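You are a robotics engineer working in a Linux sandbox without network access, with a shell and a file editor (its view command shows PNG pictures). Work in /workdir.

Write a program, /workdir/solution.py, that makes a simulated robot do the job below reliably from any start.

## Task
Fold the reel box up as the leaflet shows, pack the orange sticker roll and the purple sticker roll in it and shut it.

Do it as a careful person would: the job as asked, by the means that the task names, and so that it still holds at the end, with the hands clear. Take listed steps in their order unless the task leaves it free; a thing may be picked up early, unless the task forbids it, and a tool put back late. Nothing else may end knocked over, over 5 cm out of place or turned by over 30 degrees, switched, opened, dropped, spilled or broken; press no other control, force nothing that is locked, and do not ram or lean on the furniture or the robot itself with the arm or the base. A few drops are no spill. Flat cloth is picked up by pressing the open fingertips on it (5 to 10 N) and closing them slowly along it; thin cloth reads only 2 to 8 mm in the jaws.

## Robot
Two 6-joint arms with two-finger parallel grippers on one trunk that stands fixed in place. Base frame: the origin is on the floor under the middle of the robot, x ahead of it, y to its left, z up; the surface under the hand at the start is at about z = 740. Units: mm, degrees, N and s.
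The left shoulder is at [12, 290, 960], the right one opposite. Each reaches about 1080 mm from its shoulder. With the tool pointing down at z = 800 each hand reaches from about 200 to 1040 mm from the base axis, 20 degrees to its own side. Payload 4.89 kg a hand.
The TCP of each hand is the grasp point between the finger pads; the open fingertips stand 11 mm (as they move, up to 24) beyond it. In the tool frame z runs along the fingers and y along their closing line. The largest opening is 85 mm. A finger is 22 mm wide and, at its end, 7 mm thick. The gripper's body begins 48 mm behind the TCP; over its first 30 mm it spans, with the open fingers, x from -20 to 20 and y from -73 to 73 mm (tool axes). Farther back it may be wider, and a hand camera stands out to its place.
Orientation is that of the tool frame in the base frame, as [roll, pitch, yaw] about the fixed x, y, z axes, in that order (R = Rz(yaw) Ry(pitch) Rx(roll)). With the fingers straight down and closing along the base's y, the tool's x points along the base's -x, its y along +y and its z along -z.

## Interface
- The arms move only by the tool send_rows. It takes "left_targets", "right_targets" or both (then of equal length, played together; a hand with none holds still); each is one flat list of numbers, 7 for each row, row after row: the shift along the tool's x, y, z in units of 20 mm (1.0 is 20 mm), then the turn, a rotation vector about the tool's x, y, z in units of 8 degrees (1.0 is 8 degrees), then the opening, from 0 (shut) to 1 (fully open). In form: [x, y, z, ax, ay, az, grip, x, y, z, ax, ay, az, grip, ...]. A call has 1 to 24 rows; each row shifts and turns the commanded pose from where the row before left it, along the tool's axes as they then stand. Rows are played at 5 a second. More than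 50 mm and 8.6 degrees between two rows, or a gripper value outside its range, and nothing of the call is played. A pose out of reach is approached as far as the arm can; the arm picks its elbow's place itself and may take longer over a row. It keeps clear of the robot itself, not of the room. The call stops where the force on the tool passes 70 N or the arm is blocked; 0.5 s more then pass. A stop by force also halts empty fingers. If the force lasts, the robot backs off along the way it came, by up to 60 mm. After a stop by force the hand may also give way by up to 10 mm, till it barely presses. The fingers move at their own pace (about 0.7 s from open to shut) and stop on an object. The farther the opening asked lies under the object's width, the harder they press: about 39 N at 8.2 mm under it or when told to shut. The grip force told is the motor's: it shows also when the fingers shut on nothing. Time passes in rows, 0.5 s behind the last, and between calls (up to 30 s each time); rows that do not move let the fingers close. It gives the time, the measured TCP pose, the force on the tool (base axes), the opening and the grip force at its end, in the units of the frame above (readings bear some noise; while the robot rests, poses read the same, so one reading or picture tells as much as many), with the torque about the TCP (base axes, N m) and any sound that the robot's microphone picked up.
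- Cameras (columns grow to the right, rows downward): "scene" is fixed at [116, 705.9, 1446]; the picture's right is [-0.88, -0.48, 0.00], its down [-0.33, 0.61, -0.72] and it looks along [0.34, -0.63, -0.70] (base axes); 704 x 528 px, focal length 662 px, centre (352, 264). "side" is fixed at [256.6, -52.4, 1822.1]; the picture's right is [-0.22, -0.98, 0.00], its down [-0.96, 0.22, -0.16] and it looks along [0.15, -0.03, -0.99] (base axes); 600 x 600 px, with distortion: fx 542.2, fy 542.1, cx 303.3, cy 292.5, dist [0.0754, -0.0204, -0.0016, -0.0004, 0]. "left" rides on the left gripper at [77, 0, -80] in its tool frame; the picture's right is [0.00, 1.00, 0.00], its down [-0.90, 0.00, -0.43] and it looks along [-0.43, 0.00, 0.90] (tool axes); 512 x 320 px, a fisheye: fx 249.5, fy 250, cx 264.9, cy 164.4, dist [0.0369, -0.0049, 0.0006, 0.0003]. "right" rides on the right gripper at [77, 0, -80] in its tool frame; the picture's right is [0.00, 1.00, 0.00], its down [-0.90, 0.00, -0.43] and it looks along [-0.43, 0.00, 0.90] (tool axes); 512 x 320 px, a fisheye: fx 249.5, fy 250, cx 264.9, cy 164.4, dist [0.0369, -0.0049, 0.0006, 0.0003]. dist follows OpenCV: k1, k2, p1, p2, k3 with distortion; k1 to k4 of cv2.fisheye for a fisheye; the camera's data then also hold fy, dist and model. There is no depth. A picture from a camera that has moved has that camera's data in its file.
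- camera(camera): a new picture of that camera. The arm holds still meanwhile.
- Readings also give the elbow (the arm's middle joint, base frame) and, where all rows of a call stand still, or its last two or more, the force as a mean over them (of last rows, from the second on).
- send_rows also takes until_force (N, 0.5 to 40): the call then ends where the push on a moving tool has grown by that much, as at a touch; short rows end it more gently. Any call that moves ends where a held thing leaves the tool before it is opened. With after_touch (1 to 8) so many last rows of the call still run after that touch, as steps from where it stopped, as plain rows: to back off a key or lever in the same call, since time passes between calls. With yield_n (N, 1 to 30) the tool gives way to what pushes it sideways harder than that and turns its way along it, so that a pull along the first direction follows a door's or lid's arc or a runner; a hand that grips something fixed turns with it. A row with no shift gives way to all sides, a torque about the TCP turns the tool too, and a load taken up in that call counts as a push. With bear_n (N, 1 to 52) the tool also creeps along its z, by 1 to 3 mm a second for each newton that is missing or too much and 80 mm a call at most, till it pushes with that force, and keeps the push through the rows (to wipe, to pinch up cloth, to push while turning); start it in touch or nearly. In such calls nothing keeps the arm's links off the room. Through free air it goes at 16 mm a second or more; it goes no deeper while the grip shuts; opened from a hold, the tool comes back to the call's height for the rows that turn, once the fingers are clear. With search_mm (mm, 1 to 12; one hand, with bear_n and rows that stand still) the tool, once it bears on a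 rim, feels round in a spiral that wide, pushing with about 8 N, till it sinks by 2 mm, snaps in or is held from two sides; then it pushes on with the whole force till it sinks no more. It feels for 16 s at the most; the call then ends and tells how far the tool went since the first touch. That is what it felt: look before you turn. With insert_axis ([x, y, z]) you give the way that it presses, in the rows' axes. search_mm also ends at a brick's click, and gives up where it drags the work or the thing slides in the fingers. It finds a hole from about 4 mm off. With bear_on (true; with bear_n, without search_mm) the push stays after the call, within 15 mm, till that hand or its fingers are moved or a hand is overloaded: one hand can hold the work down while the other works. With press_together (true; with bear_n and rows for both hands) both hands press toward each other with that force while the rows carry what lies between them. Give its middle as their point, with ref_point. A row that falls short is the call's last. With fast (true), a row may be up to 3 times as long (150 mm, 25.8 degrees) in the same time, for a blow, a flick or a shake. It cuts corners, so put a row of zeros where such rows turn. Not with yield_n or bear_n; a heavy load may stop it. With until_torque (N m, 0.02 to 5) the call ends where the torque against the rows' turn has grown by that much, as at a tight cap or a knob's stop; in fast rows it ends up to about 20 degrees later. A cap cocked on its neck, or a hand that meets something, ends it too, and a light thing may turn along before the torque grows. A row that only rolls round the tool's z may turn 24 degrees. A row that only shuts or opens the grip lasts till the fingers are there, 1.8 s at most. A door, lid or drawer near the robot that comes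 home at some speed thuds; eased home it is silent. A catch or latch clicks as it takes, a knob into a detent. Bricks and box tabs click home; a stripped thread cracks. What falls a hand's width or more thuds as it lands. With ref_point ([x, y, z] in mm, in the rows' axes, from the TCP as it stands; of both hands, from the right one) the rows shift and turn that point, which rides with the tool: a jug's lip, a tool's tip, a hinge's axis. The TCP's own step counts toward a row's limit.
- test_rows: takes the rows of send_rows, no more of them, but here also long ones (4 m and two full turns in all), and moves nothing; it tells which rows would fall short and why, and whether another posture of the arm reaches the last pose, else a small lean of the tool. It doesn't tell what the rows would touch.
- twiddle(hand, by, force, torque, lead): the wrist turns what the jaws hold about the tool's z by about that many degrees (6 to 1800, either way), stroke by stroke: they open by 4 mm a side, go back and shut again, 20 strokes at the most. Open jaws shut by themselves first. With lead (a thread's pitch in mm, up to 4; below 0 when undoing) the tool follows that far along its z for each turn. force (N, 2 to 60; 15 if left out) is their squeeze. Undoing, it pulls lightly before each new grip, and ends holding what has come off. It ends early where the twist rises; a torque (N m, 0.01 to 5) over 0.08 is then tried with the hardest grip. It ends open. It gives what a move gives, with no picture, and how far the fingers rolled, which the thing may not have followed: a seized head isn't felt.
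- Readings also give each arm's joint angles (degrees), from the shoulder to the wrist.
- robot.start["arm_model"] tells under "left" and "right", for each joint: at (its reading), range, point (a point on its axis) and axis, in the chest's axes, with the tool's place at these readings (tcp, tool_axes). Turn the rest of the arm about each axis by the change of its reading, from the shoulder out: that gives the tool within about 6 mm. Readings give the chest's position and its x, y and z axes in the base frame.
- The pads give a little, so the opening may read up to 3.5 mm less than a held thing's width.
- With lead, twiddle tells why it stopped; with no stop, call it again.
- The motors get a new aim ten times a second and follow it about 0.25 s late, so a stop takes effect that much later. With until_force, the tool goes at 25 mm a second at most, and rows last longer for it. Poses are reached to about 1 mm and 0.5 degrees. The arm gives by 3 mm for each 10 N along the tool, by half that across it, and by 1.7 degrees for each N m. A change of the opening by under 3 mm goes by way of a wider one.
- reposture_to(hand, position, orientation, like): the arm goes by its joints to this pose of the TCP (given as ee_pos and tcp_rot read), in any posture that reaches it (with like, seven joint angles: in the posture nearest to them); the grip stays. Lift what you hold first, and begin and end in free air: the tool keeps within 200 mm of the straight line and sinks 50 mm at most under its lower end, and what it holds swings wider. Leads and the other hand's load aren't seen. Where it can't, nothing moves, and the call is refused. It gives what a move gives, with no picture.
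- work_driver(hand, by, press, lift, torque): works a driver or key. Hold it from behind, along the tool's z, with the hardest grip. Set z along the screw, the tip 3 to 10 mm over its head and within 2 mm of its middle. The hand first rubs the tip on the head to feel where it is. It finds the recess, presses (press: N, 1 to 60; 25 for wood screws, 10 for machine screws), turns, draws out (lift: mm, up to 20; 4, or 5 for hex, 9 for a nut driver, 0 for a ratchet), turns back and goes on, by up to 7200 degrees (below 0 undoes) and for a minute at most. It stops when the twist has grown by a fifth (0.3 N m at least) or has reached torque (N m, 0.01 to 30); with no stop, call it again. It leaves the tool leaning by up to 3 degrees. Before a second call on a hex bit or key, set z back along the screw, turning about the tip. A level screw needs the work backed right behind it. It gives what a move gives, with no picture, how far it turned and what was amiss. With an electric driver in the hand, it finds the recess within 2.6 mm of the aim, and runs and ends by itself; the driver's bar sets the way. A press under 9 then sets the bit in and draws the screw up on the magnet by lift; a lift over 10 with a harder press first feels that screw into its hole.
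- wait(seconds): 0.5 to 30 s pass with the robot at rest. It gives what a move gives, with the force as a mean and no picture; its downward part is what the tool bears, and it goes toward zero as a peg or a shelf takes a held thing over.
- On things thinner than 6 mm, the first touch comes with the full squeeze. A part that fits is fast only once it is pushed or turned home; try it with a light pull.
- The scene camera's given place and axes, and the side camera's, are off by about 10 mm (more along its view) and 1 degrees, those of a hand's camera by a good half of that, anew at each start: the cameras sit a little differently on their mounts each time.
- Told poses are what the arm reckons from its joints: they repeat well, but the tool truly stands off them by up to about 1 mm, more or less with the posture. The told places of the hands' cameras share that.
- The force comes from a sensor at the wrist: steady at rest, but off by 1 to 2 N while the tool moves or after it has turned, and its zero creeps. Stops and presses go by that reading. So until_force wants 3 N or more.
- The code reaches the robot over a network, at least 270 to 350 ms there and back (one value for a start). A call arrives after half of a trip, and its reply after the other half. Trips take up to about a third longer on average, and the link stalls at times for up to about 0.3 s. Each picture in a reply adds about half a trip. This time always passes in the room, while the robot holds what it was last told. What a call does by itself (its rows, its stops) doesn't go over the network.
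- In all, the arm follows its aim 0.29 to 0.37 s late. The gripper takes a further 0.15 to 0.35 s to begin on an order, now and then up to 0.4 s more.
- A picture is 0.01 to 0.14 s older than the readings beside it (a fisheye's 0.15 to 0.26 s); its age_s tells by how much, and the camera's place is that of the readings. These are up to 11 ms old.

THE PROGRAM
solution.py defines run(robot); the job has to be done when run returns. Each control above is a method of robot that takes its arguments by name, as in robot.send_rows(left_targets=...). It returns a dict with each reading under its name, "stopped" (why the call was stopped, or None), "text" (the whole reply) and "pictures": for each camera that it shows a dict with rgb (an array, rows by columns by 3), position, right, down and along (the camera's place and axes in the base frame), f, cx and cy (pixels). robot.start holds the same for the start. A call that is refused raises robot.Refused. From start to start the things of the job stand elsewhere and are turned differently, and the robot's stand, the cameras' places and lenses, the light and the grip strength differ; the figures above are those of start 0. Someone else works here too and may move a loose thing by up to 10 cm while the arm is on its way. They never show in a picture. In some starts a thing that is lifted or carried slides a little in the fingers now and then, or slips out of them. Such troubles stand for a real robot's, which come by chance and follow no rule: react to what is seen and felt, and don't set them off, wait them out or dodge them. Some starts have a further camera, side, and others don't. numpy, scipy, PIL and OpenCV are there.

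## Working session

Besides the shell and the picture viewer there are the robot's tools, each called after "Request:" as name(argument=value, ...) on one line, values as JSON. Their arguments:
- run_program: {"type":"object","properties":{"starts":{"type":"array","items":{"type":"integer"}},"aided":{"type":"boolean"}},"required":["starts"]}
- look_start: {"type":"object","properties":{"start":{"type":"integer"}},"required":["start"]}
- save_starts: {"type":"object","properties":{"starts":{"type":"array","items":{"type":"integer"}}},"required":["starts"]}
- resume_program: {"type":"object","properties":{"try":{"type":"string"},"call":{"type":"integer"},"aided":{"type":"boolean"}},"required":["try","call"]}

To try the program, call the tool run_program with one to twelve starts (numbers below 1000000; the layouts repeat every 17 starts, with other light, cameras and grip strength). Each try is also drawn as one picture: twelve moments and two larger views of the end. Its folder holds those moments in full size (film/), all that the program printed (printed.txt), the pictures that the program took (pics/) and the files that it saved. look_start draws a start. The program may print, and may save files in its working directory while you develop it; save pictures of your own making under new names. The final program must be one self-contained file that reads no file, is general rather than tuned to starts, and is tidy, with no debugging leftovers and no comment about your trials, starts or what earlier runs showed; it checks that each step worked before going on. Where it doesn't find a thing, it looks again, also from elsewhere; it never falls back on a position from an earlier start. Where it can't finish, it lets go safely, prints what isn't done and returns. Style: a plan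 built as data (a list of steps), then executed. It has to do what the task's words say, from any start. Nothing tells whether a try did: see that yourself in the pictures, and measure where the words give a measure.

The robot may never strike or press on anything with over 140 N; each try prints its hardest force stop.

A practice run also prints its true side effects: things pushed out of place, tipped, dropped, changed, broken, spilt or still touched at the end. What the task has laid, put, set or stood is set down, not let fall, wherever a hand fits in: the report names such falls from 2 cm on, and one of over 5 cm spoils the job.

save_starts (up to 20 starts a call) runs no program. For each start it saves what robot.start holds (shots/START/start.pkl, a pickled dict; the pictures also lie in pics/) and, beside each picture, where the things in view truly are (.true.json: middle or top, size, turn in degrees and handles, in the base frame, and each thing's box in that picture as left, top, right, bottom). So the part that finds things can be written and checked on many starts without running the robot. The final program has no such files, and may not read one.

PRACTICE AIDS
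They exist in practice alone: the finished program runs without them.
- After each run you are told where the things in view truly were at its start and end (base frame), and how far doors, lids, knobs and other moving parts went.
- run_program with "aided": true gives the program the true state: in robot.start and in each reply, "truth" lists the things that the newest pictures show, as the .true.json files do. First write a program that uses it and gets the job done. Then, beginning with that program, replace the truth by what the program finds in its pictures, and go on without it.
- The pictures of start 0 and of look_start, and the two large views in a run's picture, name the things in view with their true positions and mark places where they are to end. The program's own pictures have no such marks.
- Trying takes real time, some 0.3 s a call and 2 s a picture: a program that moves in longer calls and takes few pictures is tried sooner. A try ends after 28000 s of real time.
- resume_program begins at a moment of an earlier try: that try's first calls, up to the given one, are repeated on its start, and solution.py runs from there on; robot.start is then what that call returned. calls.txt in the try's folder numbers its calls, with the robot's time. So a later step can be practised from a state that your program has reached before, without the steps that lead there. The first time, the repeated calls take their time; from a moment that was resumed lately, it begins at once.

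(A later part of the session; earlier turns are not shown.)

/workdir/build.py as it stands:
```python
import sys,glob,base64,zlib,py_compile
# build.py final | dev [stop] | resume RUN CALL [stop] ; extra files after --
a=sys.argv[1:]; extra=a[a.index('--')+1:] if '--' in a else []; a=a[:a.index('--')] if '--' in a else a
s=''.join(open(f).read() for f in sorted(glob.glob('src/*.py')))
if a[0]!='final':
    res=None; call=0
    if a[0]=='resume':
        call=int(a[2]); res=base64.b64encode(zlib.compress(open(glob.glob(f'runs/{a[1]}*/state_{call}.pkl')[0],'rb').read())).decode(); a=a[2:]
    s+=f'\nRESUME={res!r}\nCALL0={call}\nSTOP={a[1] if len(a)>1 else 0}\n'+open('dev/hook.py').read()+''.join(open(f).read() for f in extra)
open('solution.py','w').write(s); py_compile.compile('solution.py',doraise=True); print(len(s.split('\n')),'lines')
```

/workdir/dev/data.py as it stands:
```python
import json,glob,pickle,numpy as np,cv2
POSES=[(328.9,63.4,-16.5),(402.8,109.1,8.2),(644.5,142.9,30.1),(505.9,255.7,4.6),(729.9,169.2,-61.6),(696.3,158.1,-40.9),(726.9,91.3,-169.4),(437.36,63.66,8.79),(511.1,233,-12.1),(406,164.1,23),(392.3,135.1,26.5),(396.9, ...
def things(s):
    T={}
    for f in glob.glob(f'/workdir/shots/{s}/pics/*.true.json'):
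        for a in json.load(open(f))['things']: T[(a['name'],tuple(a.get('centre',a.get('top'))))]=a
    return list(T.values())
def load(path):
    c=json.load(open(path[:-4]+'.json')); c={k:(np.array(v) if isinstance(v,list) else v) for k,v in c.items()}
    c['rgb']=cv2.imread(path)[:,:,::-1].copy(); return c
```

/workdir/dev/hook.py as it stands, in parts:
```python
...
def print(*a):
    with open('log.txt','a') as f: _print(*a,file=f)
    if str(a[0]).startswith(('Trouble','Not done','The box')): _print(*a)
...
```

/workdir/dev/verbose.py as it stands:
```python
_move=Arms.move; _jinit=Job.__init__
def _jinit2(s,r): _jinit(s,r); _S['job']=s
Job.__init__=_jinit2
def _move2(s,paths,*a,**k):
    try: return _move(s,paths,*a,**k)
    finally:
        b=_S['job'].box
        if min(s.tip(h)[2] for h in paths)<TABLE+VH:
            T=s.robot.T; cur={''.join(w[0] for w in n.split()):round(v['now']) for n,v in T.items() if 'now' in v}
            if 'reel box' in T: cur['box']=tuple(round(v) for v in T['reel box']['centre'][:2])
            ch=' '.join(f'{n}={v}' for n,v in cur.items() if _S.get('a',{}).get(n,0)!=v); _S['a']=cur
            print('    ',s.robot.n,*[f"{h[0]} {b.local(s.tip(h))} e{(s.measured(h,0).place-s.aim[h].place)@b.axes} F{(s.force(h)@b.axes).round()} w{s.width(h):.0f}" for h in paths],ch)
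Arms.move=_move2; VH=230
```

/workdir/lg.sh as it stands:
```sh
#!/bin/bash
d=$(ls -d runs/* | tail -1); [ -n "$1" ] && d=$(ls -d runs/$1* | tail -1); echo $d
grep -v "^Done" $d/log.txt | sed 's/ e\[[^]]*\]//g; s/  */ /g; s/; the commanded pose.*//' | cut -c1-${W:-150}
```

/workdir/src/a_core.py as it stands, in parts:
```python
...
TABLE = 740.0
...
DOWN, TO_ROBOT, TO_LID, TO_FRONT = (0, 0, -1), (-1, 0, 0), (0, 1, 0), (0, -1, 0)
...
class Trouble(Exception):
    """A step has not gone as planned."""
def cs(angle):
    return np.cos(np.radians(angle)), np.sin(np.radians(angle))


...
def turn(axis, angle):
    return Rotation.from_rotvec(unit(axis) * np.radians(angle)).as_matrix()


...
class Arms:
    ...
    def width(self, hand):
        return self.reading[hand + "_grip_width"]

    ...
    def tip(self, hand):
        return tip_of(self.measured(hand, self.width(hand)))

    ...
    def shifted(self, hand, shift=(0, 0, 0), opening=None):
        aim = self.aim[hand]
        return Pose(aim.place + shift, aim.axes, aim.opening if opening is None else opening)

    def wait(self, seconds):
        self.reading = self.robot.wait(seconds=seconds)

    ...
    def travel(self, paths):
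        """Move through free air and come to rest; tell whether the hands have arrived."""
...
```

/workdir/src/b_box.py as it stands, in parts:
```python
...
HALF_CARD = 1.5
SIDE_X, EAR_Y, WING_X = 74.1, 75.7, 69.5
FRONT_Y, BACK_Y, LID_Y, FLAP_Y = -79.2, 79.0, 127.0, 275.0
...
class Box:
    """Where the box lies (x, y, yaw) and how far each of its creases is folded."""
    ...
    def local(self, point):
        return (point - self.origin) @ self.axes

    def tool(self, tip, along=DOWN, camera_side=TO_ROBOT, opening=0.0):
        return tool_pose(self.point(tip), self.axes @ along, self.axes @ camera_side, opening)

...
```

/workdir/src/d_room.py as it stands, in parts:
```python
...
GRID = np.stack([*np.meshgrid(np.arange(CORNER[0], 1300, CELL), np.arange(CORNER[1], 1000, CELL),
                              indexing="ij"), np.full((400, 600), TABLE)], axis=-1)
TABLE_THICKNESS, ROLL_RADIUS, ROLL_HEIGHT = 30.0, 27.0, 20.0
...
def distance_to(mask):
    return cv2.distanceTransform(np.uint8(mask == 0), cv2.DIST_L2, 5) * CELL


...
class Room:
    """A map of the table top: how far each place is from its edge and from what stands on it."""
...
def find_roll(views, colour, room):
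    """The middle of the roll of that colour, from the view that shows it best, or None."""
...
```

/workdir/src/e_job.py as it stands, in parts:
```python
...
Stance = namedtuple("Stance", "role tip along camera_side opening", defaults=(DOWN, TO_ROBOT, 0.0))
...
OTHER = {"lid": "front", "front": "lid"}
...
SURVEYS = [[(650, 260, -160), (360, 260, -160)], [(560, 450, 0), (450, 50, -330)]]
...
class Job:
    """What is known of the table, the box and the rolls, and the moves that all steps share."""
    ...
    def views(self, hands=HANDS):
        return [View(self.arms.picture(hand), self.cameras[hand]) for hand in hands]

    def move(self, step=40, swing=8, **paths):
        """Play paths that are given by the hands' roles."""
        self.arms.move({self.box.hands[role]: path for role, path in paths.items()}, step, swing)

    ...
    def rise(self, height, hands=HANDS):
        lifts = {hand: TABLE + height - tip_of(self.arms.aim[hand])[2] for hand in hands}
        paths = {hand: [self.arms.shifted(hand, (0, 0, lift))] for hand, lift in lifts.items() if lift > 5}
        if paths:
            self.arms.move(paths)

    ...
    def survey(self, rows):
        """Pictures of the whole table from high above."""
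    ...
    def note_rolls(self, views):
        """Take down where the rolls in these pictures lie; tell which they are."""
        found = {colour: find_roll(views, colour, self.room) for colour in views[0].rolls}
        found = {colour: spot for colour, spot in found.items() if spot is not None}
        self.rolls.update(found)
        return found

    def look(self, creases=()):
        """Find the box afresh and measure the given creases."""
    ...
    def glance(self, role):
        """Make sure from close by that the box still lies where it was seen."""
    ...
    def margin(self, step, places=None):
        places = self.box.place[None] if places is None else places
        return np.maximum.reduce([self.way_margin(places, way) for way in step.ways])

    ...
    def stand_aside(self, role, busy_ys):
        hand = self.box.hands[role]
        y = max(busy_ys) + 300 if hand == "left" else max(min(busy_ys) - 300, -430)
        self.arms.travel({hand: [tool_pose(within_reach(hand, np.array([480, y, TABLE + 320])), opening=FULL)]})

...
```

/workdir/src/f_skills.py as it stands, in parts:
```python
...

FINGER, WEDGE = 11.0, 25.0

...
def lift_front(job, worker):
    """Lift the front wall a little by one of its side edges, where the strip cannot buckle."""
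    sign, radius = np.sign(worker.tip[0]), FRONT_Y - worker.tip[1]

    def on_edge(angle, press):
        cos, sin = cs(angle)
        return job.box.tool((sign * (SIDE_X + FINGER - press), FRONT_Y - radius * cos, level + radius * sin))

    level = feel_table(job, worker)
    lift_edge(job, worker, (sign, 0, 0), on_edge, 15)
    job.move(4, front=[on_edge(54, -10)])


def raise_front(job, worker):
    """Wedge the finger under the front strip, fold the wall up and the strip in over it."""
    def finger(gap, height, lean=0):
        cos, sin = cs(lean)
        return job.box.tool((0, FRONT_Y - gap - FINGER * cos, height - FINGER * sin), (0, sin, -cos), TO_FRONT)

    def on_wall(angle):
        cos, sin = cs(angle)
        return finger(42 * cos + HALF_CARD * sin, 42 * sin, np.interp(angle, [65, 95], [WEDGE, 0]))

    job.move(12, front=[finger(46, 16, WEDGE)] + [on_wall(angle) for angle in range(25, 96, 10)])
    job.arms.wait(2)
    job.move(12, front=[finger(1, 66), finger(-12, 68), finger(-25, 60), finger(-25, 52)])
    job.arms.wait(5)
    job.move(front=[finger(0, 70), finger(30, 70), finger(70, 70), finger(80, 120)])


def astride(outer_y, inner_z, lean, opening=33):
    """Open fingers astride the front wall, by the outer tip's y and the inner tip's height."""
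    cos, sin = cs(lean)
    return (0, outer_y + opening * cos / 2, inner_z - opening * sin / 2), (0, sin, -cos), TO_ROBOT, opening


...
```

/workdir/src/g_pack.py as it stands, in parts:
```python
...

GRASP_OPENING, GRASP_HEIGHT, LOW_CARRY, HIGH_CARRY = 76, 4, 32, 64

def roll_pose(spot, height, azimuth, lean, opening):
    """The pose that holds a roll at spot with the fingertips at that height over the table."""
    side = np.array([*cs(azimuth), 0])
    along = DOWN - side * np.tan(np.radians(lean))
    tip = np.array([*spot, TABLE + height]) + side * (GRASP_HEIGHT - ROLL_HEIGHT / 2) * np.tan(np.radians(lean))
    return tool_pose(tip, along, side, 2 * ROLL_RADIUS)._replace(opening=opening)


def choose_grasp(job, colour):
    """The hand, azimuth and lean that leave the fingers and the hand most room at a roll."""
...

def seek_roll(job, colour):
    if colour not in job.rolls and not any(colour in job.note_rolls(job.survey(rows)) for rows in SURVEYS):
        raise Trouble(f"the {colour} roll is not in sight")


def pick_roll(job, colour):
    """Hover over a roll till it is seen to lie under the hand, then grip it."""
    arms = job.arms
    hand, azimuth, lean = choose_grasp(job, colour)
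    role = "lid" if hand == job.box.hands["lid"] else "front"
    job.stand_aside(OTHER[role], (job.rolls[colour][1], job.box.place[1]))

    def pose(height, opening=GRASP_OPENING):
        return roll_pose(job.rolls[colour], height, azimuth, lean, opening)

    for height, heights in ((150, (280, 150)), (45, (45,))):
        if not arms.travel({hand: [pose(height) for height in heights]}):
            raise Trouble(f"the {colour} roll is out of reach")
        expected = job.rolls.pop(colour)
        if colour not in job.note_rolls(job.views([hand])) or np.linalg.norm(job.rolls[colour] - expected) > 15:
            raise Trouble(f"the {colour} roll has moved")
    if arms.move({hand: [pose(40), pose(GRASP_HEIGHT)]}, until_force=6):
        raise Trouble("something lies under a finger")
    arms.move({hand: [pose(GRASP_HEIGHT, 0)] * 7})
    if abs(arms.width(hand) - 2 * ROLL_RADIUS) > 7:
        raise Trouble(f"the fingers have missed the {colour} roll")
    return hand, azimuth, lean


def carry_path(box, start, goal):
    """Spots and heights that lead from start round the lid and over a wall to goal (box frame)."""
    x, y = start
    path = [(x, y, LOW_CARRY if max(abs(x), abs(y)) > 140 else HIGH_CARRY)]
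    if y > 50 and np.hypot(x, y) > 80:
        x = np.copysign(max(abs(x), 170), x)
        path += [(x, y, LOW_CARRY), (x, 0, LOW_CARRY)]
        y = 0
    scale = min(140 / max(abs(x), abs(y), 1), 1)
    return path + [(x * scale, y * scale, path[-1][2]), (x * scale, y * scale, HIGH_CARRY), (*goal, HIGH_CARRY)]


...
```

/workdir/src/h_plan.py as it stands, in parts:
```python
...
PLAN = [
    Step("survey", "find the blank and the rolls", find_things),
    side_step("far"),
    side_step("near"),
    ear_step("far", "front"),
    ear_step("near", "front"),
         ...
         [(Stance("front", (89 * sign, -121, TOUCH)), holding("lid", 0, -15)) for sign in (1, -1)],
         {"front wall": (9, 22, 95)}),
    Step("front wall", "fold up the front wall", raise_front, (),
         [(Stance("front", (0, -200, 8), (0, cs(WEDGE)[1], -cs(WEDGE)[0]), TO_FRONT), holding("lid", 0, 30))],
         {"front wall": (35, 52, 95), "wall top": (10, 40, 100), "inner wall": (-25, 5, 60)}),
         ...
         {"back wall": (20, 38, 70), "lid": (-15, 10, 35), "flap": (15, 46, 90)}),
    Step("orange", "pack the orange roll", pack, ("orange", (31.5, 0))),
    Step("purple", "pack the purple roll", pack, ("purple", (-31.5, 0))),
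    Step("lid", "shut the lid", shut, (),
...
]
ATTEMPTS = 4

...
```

Request:
resume_program(try="040_start0", call=174, aided=true)

```text
start 0: the program ran to its end; ended at 540 s after 112 calls; force stops 0; side effects: none; picture: runs/043_start0/film.png
truly, at the start (base frame, mm): reel box middle [329.0, 63.0, 741.0], turned -17.0 degrees; sticker roll middle [436.0, -152.0, 750.0], turned -94.0 degrees; reel box inside top [329.0, 65.0, 743.0], turned -17.0 degrees; sticker roll middle [472.0, -287.0, 750.0], turned -150.0 degrees; leaflet middle [707.0, 197.0, 873.0], turned -108.0 degrees; reel box right back ear middle [452.0, 134.0, 741.0], turned to 0.0 degrees (shut 90.0, open 0.0); reel box right side middle [423.0, 35.0, 741.0], turned to -0.0 degrees (shut 90.0, open 0.0); reel box right lid wing middle [471.0, 234.0, 741.0], turned to 0.0 degrees (shut 90.0, open 0.0); reel box back wall middle [358.0, 162.0, 741.0], turned to -0.0 degrees (shut 90.0, open 0.0); reel box right front ear middle [393.0, -65.0, 741.0], turned to -0.0 degrees (shut 90.0, open 0.0); reel box lid middle [386.0, 256.0, 741.0], turned to 0.0 degrees (shut 90.0, open 0.0); reel box front wall middle [299.0, -36.0, 741.0], turned to -0.0 degrees (shut 90.0, open 0.0); reel box lid flap middle [413.0, 346.0, 741.0], turned to 0.0 degrees (shut 90.0, open 0.0); reel box left back ear middle [264.0, 190.0, 741.0], turned to 0.0 degrees (shut 90.0, open 0.0); reel box wall top middle [292.0, -62.0, 741.0], turned to -0.0 degrees (shut 90.0, open 0.0); reel box left lid wing middle [303.0, 284.0, 741.0], turned to 0.0 degrees (shut 90.0, open 0.0)
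truly, at the end (base frame, mm): reel box middle [385.0, 164.0, 741.0], turned -22.0 degrees; sticker roll middle [436.0, -152.0, 750.0], turned -94.0 degrees; reel box inside top [385.0, 166.0, 743.0], turned -22.0 degrees; sticker roll middle [472.0, -287.0, 750.0], turned -150.0 degrees; reel box wall top middle [357.0, 93.0, 790.0], turned to 87.2 degrees (shut 90.0, open 0.0); reel box front wall middle [355.0, 90.0, 766.0], turned to 89.4 degrees (shut 90.0, open 0.0); reel box inner wall middle [358.0, 97.0, 766.0], turned to 91.9 degrees (shut 90.0, open 0.0); reel box lid middle [459.0, 351.0, 742.0], turned to -0.4 degrees (shut 90.0, open 0.0); reel box left side middle [316.0, 191.0, 766.0], turned to 91.5 degrees (shut 90.0, open 0.0); reel box right side middle [453.0, 137.0, 766.0], turned to 91.5 degrees (shut 90.0, open 0.0); reel box left back ear middle [369.0, 251.0, 765.0], turned to 90.5 degrees (shut 90.0, open 0.0); reel box right back ear middle [455.0, 217.0, 765.0], turned to 90.4 degrees (shut 90.0, open 0.0); reel box left lid wing middle [378.0, 386.0, 742.0], turned to 0.2 degrees (shut 90.0, open 0.0); reel box right lid wing middle [541.0, 322.0, 742.0], turned to 0.2 degrees (shut 90.0, open 0.0); reel box lid flap middle [493.0, 438.0, 742.0], turned to 0.2 degrees (shut 90.0, open 0.0); reel box back wall middle [423.0, 260.0, 742.0], turned to 0.3 degrees (shut 90.0, open 0.0)
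truly, parts that move: reel box right back ear turns from 90 (shut) to 0 (open) degrees: 0 at the start, 0 to 90.5 on the way, 90.4 at the end; reel box right side turns from 90 (shut) to 0 (open) degrees: -0 at the start, -0 to 91.9 on the way, 91.5 at the end; reel box right lid wing turns from 90 (shut) to 0 (open) degrees: 0 at the start, 0 to 0.2 on the way, 0.2 at the end; reel box back wall turns from 90 (shut) to 0 (open) degrees: -0 at the start, -0 to 0.4 on the way, 0.3 at the end; reel box right front ear turns from 90 (shut) to 0 (open) degrees: -0 at the start, -0 to 90.1 on the way, 89.6 at the end; reel box lid turns from 90 (shut) to 0 (open) degrees: 0 at the start, -0.4 to 0 on the way, -0.4 at the end; reel box front wall turns from 90 (shut) to 0 (open) degrees: -0 at the start, -0 to 90.6 on the way, 89.4 at the end; reel box lid flap turns from 90 (shut) to 0 (open) degrees: 0 at the start, 0 to 0.2 on the way, 0.2 at the end
The box is folded, packed and shut.
```

```bash
cd /workdir && ./lg.sh
```

```text
runs/043_start0
# 9 lift the front strip off the table call 174 t 365 [89.]
 175 r [ 88.9 -121.5 90.8] F[-0. -0. 0.] w0 l [ -0.5 -15.2 89. ] F[ 0. -0. -0.] w0 lfe=92 rfe=90 ls=92 rs=92 rbe=90 lbe=91 box=(380, 161)
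 glance q0.93 [0. 0.5 0.2]
 178 r [ 88.8 -121.2 22.9] F[ 0. 0. -0.] w0 l [ -0.2 -14.7 9.6] F[-1. -1. -0.] w0 
 179 r [ 88.7 -121.3 3.3] F[-1. -0. 0.] w0 l [ -0. -14.6 6. ] F[-11. -5. 55.] w0 
 180 r [ 88.4 -121.2 1.2] F[0. 0. 0.] w0 
 181 r [ 88.5 -120.8 0.7] F[ 0. -0. -0.] w0 
 182 r [ 88.9 -121.6 -0.2] F[-0. -0. 0.] w0 
 183 r [ 88.9 -121.6 -0.2] F[-1. -2. 4.] w0 box=(381, 161)
 184 r [ 88.5 -121.7 0.2] F[ 0. 0. -0.] w0 
 185 l [ 0.4 -14.5 6.1] F[-8. -4. 45.] w0 
 186 r [ 87.1 -121.6 0.5] F[11. 2. -0.] w0 
 187 r [ 85.9 -121.8 0.8] F[15. -1. -0.] w0 
 188 r [ 85.4 -122.1 3.8] F[13. 1. -3.] w0 fw=4 box=(380, 161)
 189 r [ 85.1 -121.4 7.9] F[12. -1. -3.] w0 fw=9
 190 r [ 85.1 -120.5 11.8] F[11. -2. -4.] w0 fw=14
 191 r [ 84.9 -119.1 16. ] F[12. -3. -4.] w0 fw=19 box=(380, 162)
 192 r [ 84.6 -117.3 19.8] F[11. -4. -3.] w0 fw=25
 193 r [ 84.8 -115.2 23.5] F[12. -3. -3.] w0 fw=30
 194 r [ 84.5 -112.6 27.4] F[12. -5. -2.] w0 fw=35
 195 r [ 84.1 -109.4 30.4] F[11. -5. -2.] w0 fw=40
 196 r [ 84.2 -106.5 32.9] F[12. -5. -2.] w0 fw=44
 197 r [ 84.2 -106. 33.2] F[10. -5. 1.] w0 fw=45 box=(381, 162)
 198 r [ 84.1 -106. 33.3] F[11. -5. -1.] w0 
 199 r [ 84. -105.9 33.5] F[11. -4. -1.] w0 
 200 r [ 83.9 -105.9 33.5] F[10. -4. -1.] w0 
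 201 r [ 94.8 -104. 33.7] F[-0. 0. -0.] w0 fw=21
 202 l [ -0.4 -14.6 89.3] F[-0. -1. -1.] w0 r [ 94.9 -103.9 90.2] F[ 0. 0. -0.] w0 
 look q0.99 [380.5 161.9 -20.9] [-0.5 -0.1 0.1] fw=21/21
# 10 fold up the front wall call 206 t 410 [57.]
 207 r [ 0.3 -199.4 89.3] F[-0. 1. 2.] w0 l [ 0. 30.4 88.9] F[-0. -1. -0.] w0 
 glance q0.94 [0. 1.1 0.1]
 210 r [ -0.1 -200.6 27.9] F[0. 0. 0.] w0 l [-0.2 31. 9.3] F[-0. -1. 0.] w0 
 211 r [ -0.4 -200.8 8.5] F[0. 0. 0.] w0 l [-0.1 30.6 6.1] F[-9. -6. 57.] w0 
 212 r [ -0.5 -143.2 12.6] F[ 1. -22. 6.] w0 fw=5 wt=45 iw=16 box=(382, 164)
 213 r [ -0.4 -128.4 12.6] F[ 1. -1. 0.] w0 rfe=89 fw=26 wt=33 iw=12 box=(383, 165)
 214 r [ -0.3 -125.6 18.7] F[ 1. -1. -2.] w0 fw=33 wt=28 iw=11
 215 r [ -0.2 -120.8 25.4] F[-0. -2. -2.] w0 fw=42 wt=27
 216 r [ -0.2 -115.8 30. ] F[-0. -2. -2.] w0 fw=50 wt=26
 217 r [ -0.2 -109.9 33.9] F[ 0. -3. -0.] w0 fw=58
 218 r [ -0.1 -103.4 37.6] F[ 0. -2. -2.] w0 fw=68 wt=25
 219 r [ 0.1 -96.7 40. ] F[ 2. -3. -1.] w0 fw=78
 220 r [ -0.2 -89.1 42.3] F[ 2. -3. 0.] w0 rfe=90 fw=88
 222 r [ -0.3 -92.2 66.4] F[ 1. -2. 0.] w0 fw=77
 223 r [ -0.8 -79.2 68. ] F[ 1. -3. 1.] w0 fw=87 wt=28
 224 r [ -0.2 -66.5 60.9] F[ 1. -5. 3.] w0 fw=91 wt=49 iw=17
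 225 r [ 0.1 -65. 54.9] F[ 1. -0. 6.] w0 fw=89 wt=63 iw=22
 227 r [ 0.1 -90.2 70.2] F[ 1. -2. 0.] w0 fw=71 wt=40 iw=12 box=(384, 165)
 228 r [ -0.3 -121.1 69.8] F[ 1. -1. 0.] w0 fw=50 wt=36 iw=11
 229 r [ -0. -160.7 70.4] F[ 1. -1. 0.] w0 
 230 r [ 0.2 -171.2 120.3] F[ 1. -1. 0.] w0 
 231 l [-0.2 30.9 89.1] F[ 1. -1. -0.] w0 box=(383, 164)
 look q0.99 [382.7 164. -21.5] [-0.3 -0. -0.5] fw=51/50 wt=34/36 iw=13/11
# 11 roll the inner wall over and click its tabs in call 235 t 458 [66.]
 236 r [ -0.4 -195.3 90.4] F[-0. 1. -2.] w33 l [ 0.2 30.6 89.9] F[0. 0. 1.] w0 
 glance q0.94 [-0.7 0.5 -0.1]
 239 r [ -0. -194.4 79.9] F[ 0. -1. 0.] w33 l [-0.1 30. 10.2] F[-1. -1. 0.] w0 
 240 r [ -0.3 -194.6 60.3] F[-0. -0. 0.] w33 l [-0.1 30.2 6.1] F[-10. -6. 56.] w0 
 241 r [ -0.4 -155.4 62.7] F[-0. -0. -0.] w33 
 242 r [ 0.3 -115.3 72.5] F[-0. -1. 0.] w33 fw=60 wt=37
 243 r [ 0.1 -90.2 66.9] F[ 0. -1. 0.] w33 fw=74 wt=47 iw=14
 244 r [ -0.2 -75.8 57. ] F[ 1. -1. 3.] w33 fw=81 wt=60 iw=18
 245 r [ -0.1 -67.6 49.5] F[ 0. -0. 3.] w33 fw=87 wt=67 iw=20
 246 r [ -0.2 -66.4 42.6] F[-0. -2. 4.] w33 fw=88 wt=78 iw=24
 247 r [ -0.1 -65.6 36.4] F[-1. -1. 3.] w33 fw=90 wt=92 iw=22
 248 r [ -0.1 -65.6 31.6] F[ 2. -1. 4.] w33 wt=99 iw=27
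 249 r [ -0.2 -65.1 9. ] F[ 1. -0. 4.] w33 lfe=91 iw=51
 250 r [ -0.2 -67.6 7.7] F[1. 2. 1.] w27 lfe=90 wt=98 iw=60
 251 r [ -0.2 -68. 7.7] F[1. 1. 1.] w26 fw=89
 252 r [ -0.2 -68.2 7.7] F[1. 1. 1.] w26 
 253 r [ -0.3 -68.4 7.9] F[1. 0. 1.] w26 iw=61
 254 r [ -0.1 -69.5 8.1] F[-0. 6. 1.] w22 wt=88 iw=74 box=(384, 164)
 255 r [ -0. -69.6 8.1] F[-0. 6. 1.] w22 iw=75
 256 r [ 0. -69.7 8.1] F[0. 5. 0.] w22 
 257 r [ 0.1 -69.7 8.1] F[0. 5. 1.] w22 iw=76
 258 r [ 0.1 -72.6 8.5] F[1. 4. 1.] w16 wt=74 iw=97
 259 r [ 0.1 -72.6 8.5] F[1. 4. 1.] w16 
 260 r [ 0.1 -72.6 8.5] F[1. 5. 1.] w16 iw=98
 261 r [ 0.2 -72.7 8.5] F[1. 4. 2.] w16 
 262 r [ 0.1 -75.8 8.5] F[-1. 2. 4.] w9 fw=90 wt=71 iw=109
 263 r [ 0.2 -75.8 8.5] F[-1. 2. 4.] w9 
 264 r [ 0.2 -75.8 8.5] F[-0. 2. 4.] w9 
 265 r [ 0.2 -75.8 8.5] F[0. 2. 4.] w9 
 266 r [ 0.3 -75.7 8.5] F[0. 2. 4.] w9 
 268 r [ -0.4 -76.1 7.6] F[ 1. -2. 0.] w30 wt=76 iw=103
 269 r [ -0.3 -76. 7.6] F[ 0. -1. -0.] w30 
 270 r [ -0.3 -76.1 7.6] F[ 0. -2. -0.] w30 
 271 r [ -0.3 -76. 7.6] F[ 1. -2. -0.] w30 iw=102
 272 r [ -0.3 -76.1 7.6] F[ 1. -2. -0.] w30 
 273 r [ -0.2 -76.9 69.8] F[ 0. -2. -0.] w30 wt=77
 274 r [ -0. -76.7 69.5] F[ 1. -2. -0.] w0 
 275 r [ -0. -76.7 69.4] F[ 0. -2. -0.] w0 
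 276 r [ -0. -76.7 69.4] F[ 1. -2. -0.] w0 
 277 r [ 0. -76.6 69.4] F[ 1. -2. -0.] w0 
 278 r [ -0. -76.7 69.4] F[ 1. -2. -0.] w0 
 279 r [ -0.4 -76.8 54.6] F[ 1. -2. 0.] w0 
 TEXT 280 528.5 ['heard: click, click']
 280 r [ 0.2 -75.1 50.1] F[-2. -5. 22.] w0 fw=91 wt=87 iw=92
 282 l [-0.8 30.2 89.1] F[-1. -1. 0.] w0 r [ 0.9 -76.3 89.1] F[ 1. -2. -1.] w0 fw=89 lbe=90 box=(385, 164)
 look q0.99 [384.7 163.9 -21.7] [-0.3 -0.1 0.3] fw=89/89 wt=90/87 iw=90/92
The box is folded, packed and shut.
```

```bash
cd /workdir && python3 - <<'EOF'
s=open('src/f_skills.py').read()
a=s.index('def raise_front('); b=s.index('def astride(')
s=s[:a]+'''def raise_front(job, worker):
    """Get the finger under the front strip's end, fold the wall up and the strip in over it."""
    def finger(gap, height):
        return job.box.tool((0, FRONT_Y - FINGER - gap, height), DOWN, TO_FRONT)

    def under_end(angle):
        cos, sin = cs(angle)
        return finger(93 * cos + HALF_CARD * sin, 93 * sin - np.interp(angle, [50, 90], [15, 24]))

    job.move(12, front=[finger(96, worker.tip[2])] + [under_end(angle) for angle in range(20, 101, 10)]
             + [finger(-25, 60), finger(-25, 52)])
    job.arms.wait(5)
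    job.move(front=[finger(0, 70), finger(30, 70), finger(70, 70), finger(80, 120)])


'''+s[b:]
s=s.replace('FINGER, WEDGE = 11.0, 25.0','FINGER = 11.0').replace("on_edge, 15)","on_edge, 16)")
open('src/f_skills.py','w').write(s)
s=open('src/h_plan.py').read()
s=s.replace('Stance("front", (0, -200, 8), (0, cs(WEDGE)[1], -cs(WEDGE)[0]), TO_FRONT)','Stance("front", (0, -198, 5), DOWN, TO_FRONT)').replace('(9, 22, 95)','(14, 22, 95)')
s=s.replace('("orange", (31.5, 0))','("orange",)').replace('("purple", (-31.5, 0))','("purple",)').replace('ATTEMPTS = 4','ATTEMPTS = 5')
open('src/h_plan.py','w').write(s)

s=open('src/g_pack.py').read()
s=s.replace("76, 4, 32, 64","76, 4, 32, 70")
a=s.index('def seek_roll(')
s=s[:a]+'''def seek_roll(job, colour):
    if colour not in job.rolls and not any(colour in job.note_rolls(job.survey(rows)) for rows in SURVEYS):
        raise Trouble(f"the {colour} roll is not in sight")


def spot_in_box(job, colour):
    return job.box.local(np.array([*job.rolls[colour], TABLE]))[:2]


def stowed(job, colour):
    """Whether a roll is seen in the box, leaving room for the other if that is still to come."""
    if colour not in job.rolls:
        return False
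    spot = np.abs(spot_in_box(job, colour))
    return spot.max() < 52 and (spot[0] > 20 or bool(job.packed))


def pick_roll(job, colour):
    """Hover over a roll till it is seen to lie under the hand, then grip it."""
    arms, spot = job.arms, job.rolls[colour]
    hand, azimuth, lean = choose_grasp(job, colour)
    role = "lid" if hand == job.box.hands["lid"] else "front"
    opening = GRASP_OPENING - 10 * (np.abs(spot_in_box(job, colour)).max() < SIDE_X)
    job.stand_aside(OTHER[role], (spot[1], job.box.place[1]))
    del job.rolls[colour]

    def pose(height, opening=opening):
        return roll_pose(spot, height, azimuth, lean, opening)

    for heights in ((280, 150), (60,)):
        if not arms.travel({hand: [pose(height) for height in heights]}):
            raise Trouble(f"the {colour} roll is out of reach")
        expected, spot = spot, find_roll(job.views([hand]), colour, job.room)
        if spot is None or np.linalg.norm(spot - expected) > 15:
            raise Trouble(f"the {colour} roll has moved")
    if arms.move({hand: [pose(55), pose(GRASP_HEIGHT)]}, until_force=6):
        raise Trouble("something lies under a finger")
    arms.move({hand: [pose(GRASP_HEIGHT, 0)] * 7})
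    if abs(arms.width(hand) - 2 * ROLL_RADIUS) > 7:
        raise Trouble(f"the fingers have missed the {colour} roll")
    return role, spot, azimuth, lean


def carry_path(start, goal):
    """Spots and heights that lead from start round the lid and over a wall to goal (box frame)."""
    x, y = start
    path = [(x, y, LOW_CARRY if max(abs(x), abs(y)) > 140 else HIGH_CARRY)]
    if y > 50 and np.hypot(x, y) > 80:
        x = np.copysign(max(abs(x), 170), x)
        path += [(x, y, LOW_CARRY), (x, 0, LOW_CARRY)]
        y = 0
    scale = min(140 / max(abs(x), abs(y), 1), 1)
    return path + [(x * scale, y * scale, path[-1][2]), (x * scale, y * scale, HIGH_CARRY), (*goal, HIGH_CARRY)]


def carry_in(job, colour, goal):
    """Carry a roll low to the box and set it down on the box's floor."""
    role, spot, azimuth, lean = pick_roll(job, colour)
    arms, box, hand = job.arms, job.box, job.box.hands[role]
    square = np.degrees(np.arctan2(*(box.axes @ TO_ROBOT)[1::-1]))

    def pose(x, y, height, heading=square):
        return roll_pose(box.point((x, y, 0))[:2], height, heading, lean, 0)

    path = carry_path(box.local(np.array([*spot, TABLE]))[:2], goal)
    floor = GRASP_HEIGHT + 2 * HALF_CARD
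    arms.move({hand: [pose(*point, azimuth) for point in path[:-1]] + [pose(*path[-1])]}, step=25, swing=6)
    arms.wait(0.5)
    try:
        job.glance(role)
        if arms.move({hand: [pose(*goal, floor + 14)]}, until_force=5):
            raise Trouble(f"the {colour} roll meets something in the box")
    except Trouble:
        arms.move({hand: [pose(*goal, HIGH_CARRY)] + [pose(*point[:2], HIGH_CARRY, azimuth)
                                                      for point in path[-2::-1]]}, step=25)
        raise
    arms.move({hand: [pose(*goal, floor - 2)]}, step=2, until_force=4)
    arms.move({hand: [arms.shifted(hand, opening=2 * ROLL_RADIUS + 10)] * 5})
    job.rise(150, [hand])


def pack(job, colour):
    """Put a roll into the box, beside the other one, and see that it lies there."""
    seek_roll(job, colour)
    if not stowed(job, colour):
        taken = spot_in_box(job, job.packed[0])[0] if job.packed else -32
        carry_in(job, colour, (-np.sign(taken) * np.clip(64 - abs(taken), 30, 41), 0))
        job.look()
        if not stowed(job, colour):
            raise Trouble(f"the {colour} roll does not lie in the box")
    job.packed.append(colour)


'''
open('src/g_pack.py','w').write(s)
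EOF
cat > /tmp/t7.py <<'EOF'
import sys,time; sys.path.insert(0,'/workdir/dev')
from data import *
exec(''.join(open(f).read() for f in sorted(glob.glob('/workdir/src/*.py'))))
np.set_printoptions(precision=0,suppress=True,linewidth=200)
def make(s):
    j=Job.__new__(Job); j.box=Box(POSES[s]); j.packed=[]; T=things(s)
    j.rolls={str(i):np.array(a['centre'][:2]) for i,a in enumerate(T) if a['name']=='sticker roll'}
    R=Room.__new__(Room); m=np.zeros(GRID.shape[:2],np.uint8); info=''
    for a in T:
        if not a['name'].startswith(('reel box','sticker')):
            c=a.get('centre',a.get('top')); info+=f" {a['name']}{np.array(c)}{np.array(a.get('size'))}"
            if a['name']=='leaflet':
                L=(GRID-[*c[:2],0])@turn((0,0,1),a['yaw']); m|=(abs(L[...,0])<a['size'][0]/2)&(abs(L[...,1])<a['size'][1]/2)
    m[0,0]=1; R.clear=distance_to(m); R.inside=np.full(m.shape,200.); j.room=R
    return j,info
if __name__=='__main__':
  for s in range(17):
    j,info=make(s); print(s,j.box.place,np.array([j.margin(st)[0] for st in PLAN if st.ways]),len(j.rolls),info)
EOF
python3 /tmp/t7.py
```

```text
0 [329.  63. -16.] [ 27. -14.  28. -37.  48.  29.  67.  10.  50.  61.  -5.  53. -45.  78.  89.  70.] 2  leaflet[707. 197. 873.][420. 193. 265.]
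1 [403. 109.   8.] [ 61.  55.  14.  14.  70.  14.  70.  70. 108.  28.  79. 114. -62.   9.  18.  15.] 2  leaflet[753. 296. 873.][420. 193. 265.]
2 [644. 143.  30.] [165. 200. -16. 128.  73. 117.  73. 149. 140.  31. 109. 103.  56.  73.  93.  86.] 2 
3 [506. 256.   5.] [200. 157.  86.  80.  79.  30.  79. 152. 116.  50. 148.  69.  20.  38. 169. 199.] 2 
4 [730. 169. -62.] [  76.  134.  -33.  -33.   15.  134.   96.  134.  102.   91.   91.  -48.  -31.  -62. -152. -192.] 2 
5 [696. 158. -41.] [ 81. 134.  36.  71.  53. 105. 104. 105. 110.  73. 159.  -2.  -8. -24. -25. -62.] 2 
6 [ 727.   91. -169.] [ 43.  29. 106. 122. -13.  24.  64. 156. 102. 116. 116.  11.  15. 116.   4. 118.] 2 
7 [437.  64.   9.] [103.  90.  51.  51.  91.  64.  91.  91. 142.  62. 131. 174.  -8.  41.  32.  32.] 2  leaflet[830. -30. 873.][420. 193. 265.]
8 [511. 233. -12.] [191. 146. 119.  89.  99.  68.  99. 141. 140.  73. 196.  72.  54.  45. 199. 253.] 2 
9 [406. 164.  23.] [ 109.   68.  -56.  -56.   77.  -16.   77.   77.   65.   31.   31.   91. -101.  -65.  -60.  -62.] 2  leaflet[787. 222. 873.][420. 193. 265.]
10 [392. 135.  26.] [  79.   58.  -86.  -86.   68.    4.   68.   68.   66.   27.   27.   65.  -88. -101. -114. -116.] 2  leaflet[744. 280. 873.][420. 193. 265.]
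11 [397. 118. -10.] [ -4.  50.  63.  41.   8.  80.  21.  74.  83.  36. 100.  12. -27. 105. 134. 136.] 2  leaflet[705. 260. 873.][420. 193. 265.]
12 [433. 136. -18.] [  2.  91.  52.  65. -28. 121.  25. 115.  88.  10. 115.  43.  37. 107. 104. 133.] 2  leaflet[713.   0. 873.][420. 193. 265.]
13 [349. 150. -12.] [ 29.   3.  66. -10.  88.  39.  88.  28.  70.  59.  59.  93. -71.  76. 116. 103.] 2  leaflet[756. 256. 873.][420. 193. 265.]
14 [409. 242. -14.] [ 24.  64.  58.  46.  12.  42.  49.  88.  94.  98.  98.  -5.  -2.  87. 127. 117.] 2  leaflet[711. 226. 873.][420. 193. 265.]
15 [427. 147.  -8.] [ 55.  79.  88.  74.  64. 106.  78. 104. 118.   9. 122. 139. -10. 128. 167. 162.] 2  leaflet[770. -36. 873.][420. 193. 265.]
16 [402. 170. -25.] [  4.  65.  35.  27.  -5.  95.  27.  88.  72. 107.  71. -18.  30.  91.  90.  91.] 2  leaflet[696. 169. 873.][420. 193. 265.]
```

```bash
cd /workdir && python3 build.py resume 040_start6 267 -- dev/verbose.py
```

```text
1331 lines
```

Request:
resume_program(try="040_start6", call=267, aided=true)

```text
start 6: the program ran to its end; ended at 898 s after 154 calls; force stops 0; side effects: none; picture: runs/044_start6/film.png
truly, at the start (base frame, mm): reel box middle [727.0, 91.0, 741.0], turned -169.0 degrees; sticker roll middle [533.0, 25.0, 750.0], turned 76.0 degrees; reel box inside top [727.0, 90.0, 743.0], turned -169.0 degrees; sticker roll middle [595.0, -106.0, 750.0], turned 57.0 degrees; reel box inner wall middle [698.0, 246.0, 741.0], turned to 0.0 degrees (shut 90.0, open 0.0); reel box wall top middle [703.0, 220.0, 741.0], turned to -0.0 degrees (shut 90.0, open 0.0); reel box lid flap middle [781.0, -198.0, 741.0], turned to 0.0 degrees (shut 90.0, open 0.0); reel box front wall middle [708.0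, 193.0, 741.0], turned to -0.0 degrees (shut 90.0, open 0.0); reel box right lid wing middle [678.0, -126.0, 741.0], turned to 0.0 degrees (shut 90.0, open 0.0); reel box right front ear middle [611.0, 177.0, 741.0], turned to -0.0 degrees (shut 90.0, open 0.0); reel box left front ear middle [804.0, 213.0, 741.0], turned to -0.0 degrees (shut 90.0, open 0.0); reel box lid middle [764.0, -106.0, 741.0], turned to 0.0 degrees (shut 90.0, open 0.0); reel box right back ear middle [650.0, -28.0, 741.0], turned to 0.0 degrees (shut 90.0, open 0.0); reel box left lid wing middle [851.0, -93.0, 741.0], turned to 0.0 degrees (shut 90.0, open 0.0); reel box right side middle [630.0, 73.0, 741.0], turned to -0.0 degrees (shut 90.0, open 0.0); reel box left side middle [823.0, 110.0, 741.0], turned to -0.0 degrees (shut 90.0, open 0.0)
truly, at the end (base frame, mm): reel box middle [721.0, 100.0, 741.0], turned -165.0 degrees; sticker roll middle [747.0, 107.0, 753.0], turned 90.0 degrees; reel box inside top [721.0, 98.0, 743.0], turned -165.0 degrees; sticker roll middle [683.0, 90.0, 753.0], turned 72.0 degrees; reel box wall top middle [701.0, 173.0, 790.0], turned to 86.6 degrees (shut 90.0, open 0.0); reel box lid flap middle [703.0, 165.0, 768.0], turned to 86.4 degrees (shut 90.0, open 0.0); reel box lid middle [722.0, 93.0, 788.0], turned to 93.3 degrees (shut 90.0, open 0.0); reel box front wall middle [700.0, 176.0, 766.0], turned to 89.4 degrees (shut 90.0, open 0.0); reel box inner wall middle [702.0, 169.0, 766.0], turned to 92.5 degrees (shut 90.0, open 0.0); reel box right lid wing middle [656.0, 78.0, 770.0], turned to 93.6 degrees (shut 90.0, open 0.0); reel box left lid wing middle [787.0, 113.0, 770.0], turned to 96.0 degrees (shut 90.0, open 0.0); reel box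 right side middle [650.0, 81.0, 766.0], turned to 91.4 degrees (shut 90.0, open 0.0); reel box back wall middle [741.0, 22.0, 766.0], turned to 87.4 degrees (shut 90.0, open 0.0); reel box left side middle [792.0, 118.0, 766.0], turned to 91.4 degrees (shut 90.0, open 0.0); reel box right back ear middle [695.0, 14.0, 765.0], turned to 89.6 degrees (shut 90.0, open 0.0); reel box left back ear middle [785.0, 38.0, 765.0], turned to 89.5 degrees (shut 90.0, open 0.0)
truly, parts that move: reel box inner wall turns from 90 (shut) to 0 (open) degrees: 0 at the start, 0 to 92.5 on the way, 92.5 at the end; reel box wall top turns from 90 (shut) to 0 (open) degrees: -0 at the start, -0 to 86.7 on the way, 86.6 at the end; reel box lid flap turns from 90 (shut) to 0 (open) degrees: 0 at the start, 0 to 104 on the way, 86.4 at the end; reel box front wall turns from 90 (shut) to 0 (open) degrees: -0 at the start, -0 to 89.6 on the way, 89.4 at the end; reel box right lid wing turns from 90 (shut) to 0 (open) degrees: 0 at the start, 0 to 157.4 on the way, 93.6 at the end; reel box right front ear turns from 90 (shut) to 0 (open) degrees: -0 at the start, -0 to 89.6 on the way, 89.6 at the end; reel box left front ear turns from 90 (shut) to 0 (open) degrees: -0 at the start, -0 to -0 on the way, -0 at the end; reel box lid turns from 90 (shut) to 0 (open) degrees: 0 at the start, -0.1 to 93.3 on the way, 93.3 at the end
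Trouble with 'fold up the near wing': the near wing stands at 22 degrees
The box is folded, packed and shut.
```

```bash
cd /workdir && ./lg.sh
```

```text
runs/044_start6
# 13 fold up the near wing call 267 t 578 [19.]
 268 r [-124.6 209.2 89.8] F[-0. -0. 1.] w0 l [ 25.5 159.7 89.8] F[-0. -1. 0.] w0 wt=87 fw=89 iw=92 llw=96 rs=92 ls=92 rbe=90 lbe=90 box=(716, 96)
 glance q0.97 [ 0.4 -0.3 -0. ]
 271 r [-124.4 210. 23.3] F[-0. 0. 0.] w0 l [ 24.9 160.2 10. ] F[ 0. -0. 0.] w0 
 272 r [-124.6 210. 3.4] F[-0. -0. -0.] w0 l [ 25.1 160.4 6.1] F[-7. -5. 30.] w0 
 273 r [-124.5 210.4 0.9] F[ 0. -0. 0.] w0 
 274 r [-124.4 209.4 -0.3] F[-0. -0. 0.] w0 
 275 r [-124.3 209.9 -0.4] F[-0. -1. 1.] w0 
 276 r [-124.3 209.9 -0.4] F[-1. -2. 4.] w0 
 277 r [-124.4 210.1 -0.5] F[-0. -1. 2.] w0 
 278 l [ 25.2 160.5 6. ] F[-11. -7. 43.] w0 box=(717, 96)
 279 r [-119.6 214.2 -0.4] F[-2. -2. 1.] w0 
 280 r [-117.8 215.1 -0.2] F[-10. 1. 2.] w0 
 281 r [-115.9 215.8 -0.3] F[-14. 3. 3.] w0 box=(718, 96)
 282 r [-114.8 216.3 -0.1] F[-18. 4. 4.] w0 box=(719, 96)
 283 r [-99.4 216.3 30.1] F[-9. 2. 3.] w0 rlw=51
 284 r [-128.6 214.6 11.7] F[-0. -1. -0.] w0 rlw=23
 285 r [-126. 215.1 0.6] F[-1. -1. 0.] w0 
 286 r [-50.6 215.2 11.8] F[-1. -1. -0.] w0 
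 288 r [-121. 215. 89.7] F[-0. -1. -1.] w0 
 289 l [ 25.2 160.1 89.5] F[ 0. 0. -0.] w0 box=(717, 96)
 look q0.98 [ 716.7 96.4 -165.5] [-0.3 0.4 -0.5] nw=22/23 l=0/0
Trouble with 'fold up the near wing': the near wing stands at 22 degrees
 look q0.98 [ 716.7 96.5 -165.5] [-0.3 0.5 -0.5] nw=23/23 l=0/0
# 13 fold up the near wing call 297 t 636 [22.]
 298 r [-123.8 209.7 90.1] F[-0. -0. 0.] w0 l [ 24.1 159.6 89.2] F[ 1. -0. -0.] w0 
 glance q0.97 [ 0.2 -0.3 -0.2]
 301 r [-123.8 210.1 23.6] F[-0. 0. 0.] w0 l [ 24.9 160.2 9.8] F[-0. -0. -0.] w0 
 302 r [-124.4 210.6 4. ] F[ 0. 0. -0.] w0 l [ 24.8 160.3 6.2] F[-8. -5. 30.] w0 
 303 r [-125. 209.9 1.6] F[ 0. -0. 0.] w0 
 304 r [-124.3 209.7 1.2] F[-0. 0. -0.] w0 
 305 r [-124.6 209.8 -0.6] F[-0. 1. 0.] w0 
 306 r [-124.5 209.7 -0.6] F[-1. -0. 3.] w0 
 307 r [-124.7 210.1 0.1] F[-0. 0. 0.] w0 
 308 r [-50.4 215. 14.8] F[-0. 0. 4.] w0 rlw=156 box=(718, 96)
 310 r [-120.6 214.7 91. ] F[ 0. -0. -0.] w0 rlw=94
 311 l [ 25.1 159.7 90. ] F[-1. 1. -0.] w0 
 look q0.96 [ 717.6 96.2 -165.4] [-0.4 0.2 -0.4] nw=93/94 l=0/0
# 14 fold up the flap call 315 t 677 [105.]
 316 r [ -0.9 328.2 90.8] F[ 2. -0. 2.] w0 l [ -0.2 179.8 90.2] F[-0. 0. -0.] w0 
 glance q0.90 [ 0. -0.1 -0.1]
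 319 r [ -0.5 330. 22.6] F[-1. 0. -0.] w0 l [ -1. 180.5 10.3] F[-0. -0. 0.] w0 
 320 r [ -1.4 330. 2.4] F[-0. 0. 0.] w0 l [ -0.9 180.6 6.6] F[-7. -5. 31.] w0 
 321 r [ -0.5 330.1 1.2] F[-0. 0. -0.] w0 
 322 r [ -1. 329.9 -0.2] F[-0. -0. 1.] w0 
 323 r [ -1. 330. -0.4] F[-1. -1. 3.] w0 
 324 r [ -0.8 330.4 -0.4] F[-1. -0. 1.] w0 
 325 l [ -0.9 180.7 6.4] F[-11. -7. 44.] w0 
 326 r [ -1.1 326.2 -0.1] F[-0. 6. 1.] w0 
 327 r [ -1.1 326.1 -0. ] F[-2. 15. 1.] w0 
 328 r [ -1.1 326.1 0.1] F[-2. 18. 2.] w0 
 329 r [ -1. 309.6 32.7] F[-5. 10. 9.] w0 lf=55
 330 r [ -1.2 333.6 11.4] F[-0. -0. 0.] w0 lf=26
 331 r [ -0.7 330.7 1. ] F[-1. -0. 0.] w0 
 332 r [ -0.8 280.2 32.6] F[0. 3. 0.] w0 lf=104
 334 r [ -0.9 326.4 89.6] F[ 0. -0. 0.] w0 lf=58 box=(719, 96)
 335 l [ -0.7 180.1 88.9] F[-1. -1. -0.] w0 
 look q0.98 [ 718.2 96.8 -165.4] [-0.8 0.8 -0.4] f=57/58 l=0/0
# 15 raise the back wall call 339 t 726 [11.]
 340 r [ -0.4 319.9 134.9] F[-2. 1. -2.] w40 l [-0.5 10.3 90.1] F[-1. -0. -0.] w0 
 glance q0.98 [-0.8 0.5 0.2]
 343 r [ 0.1 320.4 135.2] F[-0. 0. -0.] w40 l [-0.5 9.9 13.2] F[ 0. -1. 1.] w0 
 344 r [ -0.2 321.6 115.7] F[ 0. 0. -0.] w40 l [-0.2 10.1 6.4] F[-7. -3. 31.] w0 
 345 r [ -0.2 296.5 48.2] F[-0. 0. 0.] w40 
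 346 r [ 0.2 280.6 13.1] F[2. 2. 0.] w3 lf=64
 348 r [ 0.8 78.3 208.1] F[ -0. -0. -13.] w3 l=4 lf=33 bw=86 box=(720, 95)
 350 r [ 0.4 197.3 169.3] F[-2. -3. -2.] w3 l=2 lf=45 bw=52 box=(721, 95)
 351 r [ -0.5 189.6 225.5] F[-1. -1. 1.] w40 l=0 lf=48 bw=39
 352 l [-0.3 9.8 89.4] F[-0. -1. 0.] w0 box=(720, 96)
 look q0.99 [ 719.5 96.2 -165.5] [-0.5 0.2 0.5] bw=38/39 l=0/-0 f=42/48
# 16 pack the orange roll call 356 t 770 
 359 l [-201.4 25. 155.2] F[ 1. -3. 1.] w76 
 362 l [-196.5 22.9 65.9] F[ 2. -3. 1.] w76 
 365 l [-194.9 23.5 9.8] F[-0. -0. -0.] w76 
 366 l [-194.9 23.5 3.8] F[-0. -1. -0.] w52 
 367 l [31.9 0.2 69.6] F[ 0. -1. -0.] w52 
 glance q0.89 [ 0.7 -0.4 -0.1]
 370 l [31.9 0.2 20.3] F[ 0. -0. 0.] w52 rfe=90
 TEXT 371 802.2 ["stopped in row 8 (left hand): the force on the tool changed by as much as was asked
 371 l [32.1 0.3 6.2] F[-0. 0. 1.] w52 
 372 l [32.1 0.4 9.1] F[0. 1. 1.] w65 
 373 l [ 32. 0.3 149.9] F[-0. 0. 0.] w65 
 look q0.99 [ 719.7 96.3 -165.5] [-0.3 0.3 0.5]
# 17 pack the purple roll call 377 t 812 
 380 r [-173.6 163.4 156. ] F[-1. 0. 0.] w76 
 383 r [-170.9 165.4 66.2] F[-1. -1. 0.] w76 
 386 r [-169.1 166.2 9.8] F[0. 0. 1.] w76 
 387 r [-168.9 166.3 4.3] F[-0. 0. 0.] w54 
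 388 r [-35.3 0.3 70.4] F[-0. 1. 0.] w54 
 glance q0.96 [-0.4 -0.7 0.2]
 391 r [-35.5 0.4 21.4] F[ 0. -0. -0.] w54 
 TEXT 392 845.2 ["stopped in row 8 (right hand): the force on the tool changed by as much as was asked
 392 r [-36. 0.3 7.1] F[-0. -0. 1.] w54 
 393 r [-36. 0.3 9.6] F[ 0. -0. 0.] w65 
 394 r [-35.3 0.5 150.4] F[ 0. 0. -1.] w65 
 look q0.99 [ 719.6 96. -165.5] [-0.4 -0. 0.5]
# 18 shut the lid call 398 t 854 [95.]
 399 r [ -0.6 330.3 220.9] F[3. 1. 1.] w0 l [ -1. -76.3 90.5] F[-2. 3. 1.] w0 
 glance q0.87 [-0.3 2.2 -0.3]
 402 r [ 0.2 329.9 220.4] F[-0. 0. 0.] w0 l [ -0.3 -76.1 60.3] F[ 1. 0. -0.] w0 
 403 r [ -0.6 329.9 201.1] F[ 0. -0. 0.] w0 l [ 0.1 -76.3 50.5] F[-4. 0. 20.] w0 
 404 r [ -0.3 197.2 61.6] F[ 0. 0. -0.] w0 fw=90
 406 r [-0.9 24. 87.2] F[-1. 7. 6.] w0 fw=89 l=56 lf=47 bw=91
 407 l [ -0.6 -140.6 140.2] F[ 1. 1. -1.] w0 l=59 lf=46 bw=90 box=(720, 98)
 410 l [ -0.4 -97.4 122.1] F[ 0. 1. -0.] w0 box=(720, 99)
 411 l [ -0.4 -71.4 90. ] F[ 1. -2. -0.] w0 lf=101 box=(720, 98)
 412 l [ -0.3 -79.8 54.7] F[-0. -3. -1.] w0 r [-0.3 14.9 66.9] F[-0. 4. 6.] w0 l=80 ls=91 lf=98 box=(721, 99)
 413 l [ -0.4 -130.2 89.2] F[ 0. 0. -1.] w0 l=83 lf=94
 414 r [-0.6 12. 56.5] F[1. 1. 1.] w0 l=92 rs=91 lf=88 bw=88 box=(721, 100)
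 416 r [-0.9 17.8 77.2] F[ 0. -1. -0.] w0 l=93 lf=86 bw=87
 417 r [-0.5 17.1 90. ] F[ 0. -0. -0.] w0 
 look q0.99 [ 720.4 99.6 -165.4] [-0.6 -0.4 -0.4] bw=87/87 l=88/93 f=65/86
The box is folded, packed and shut.
```

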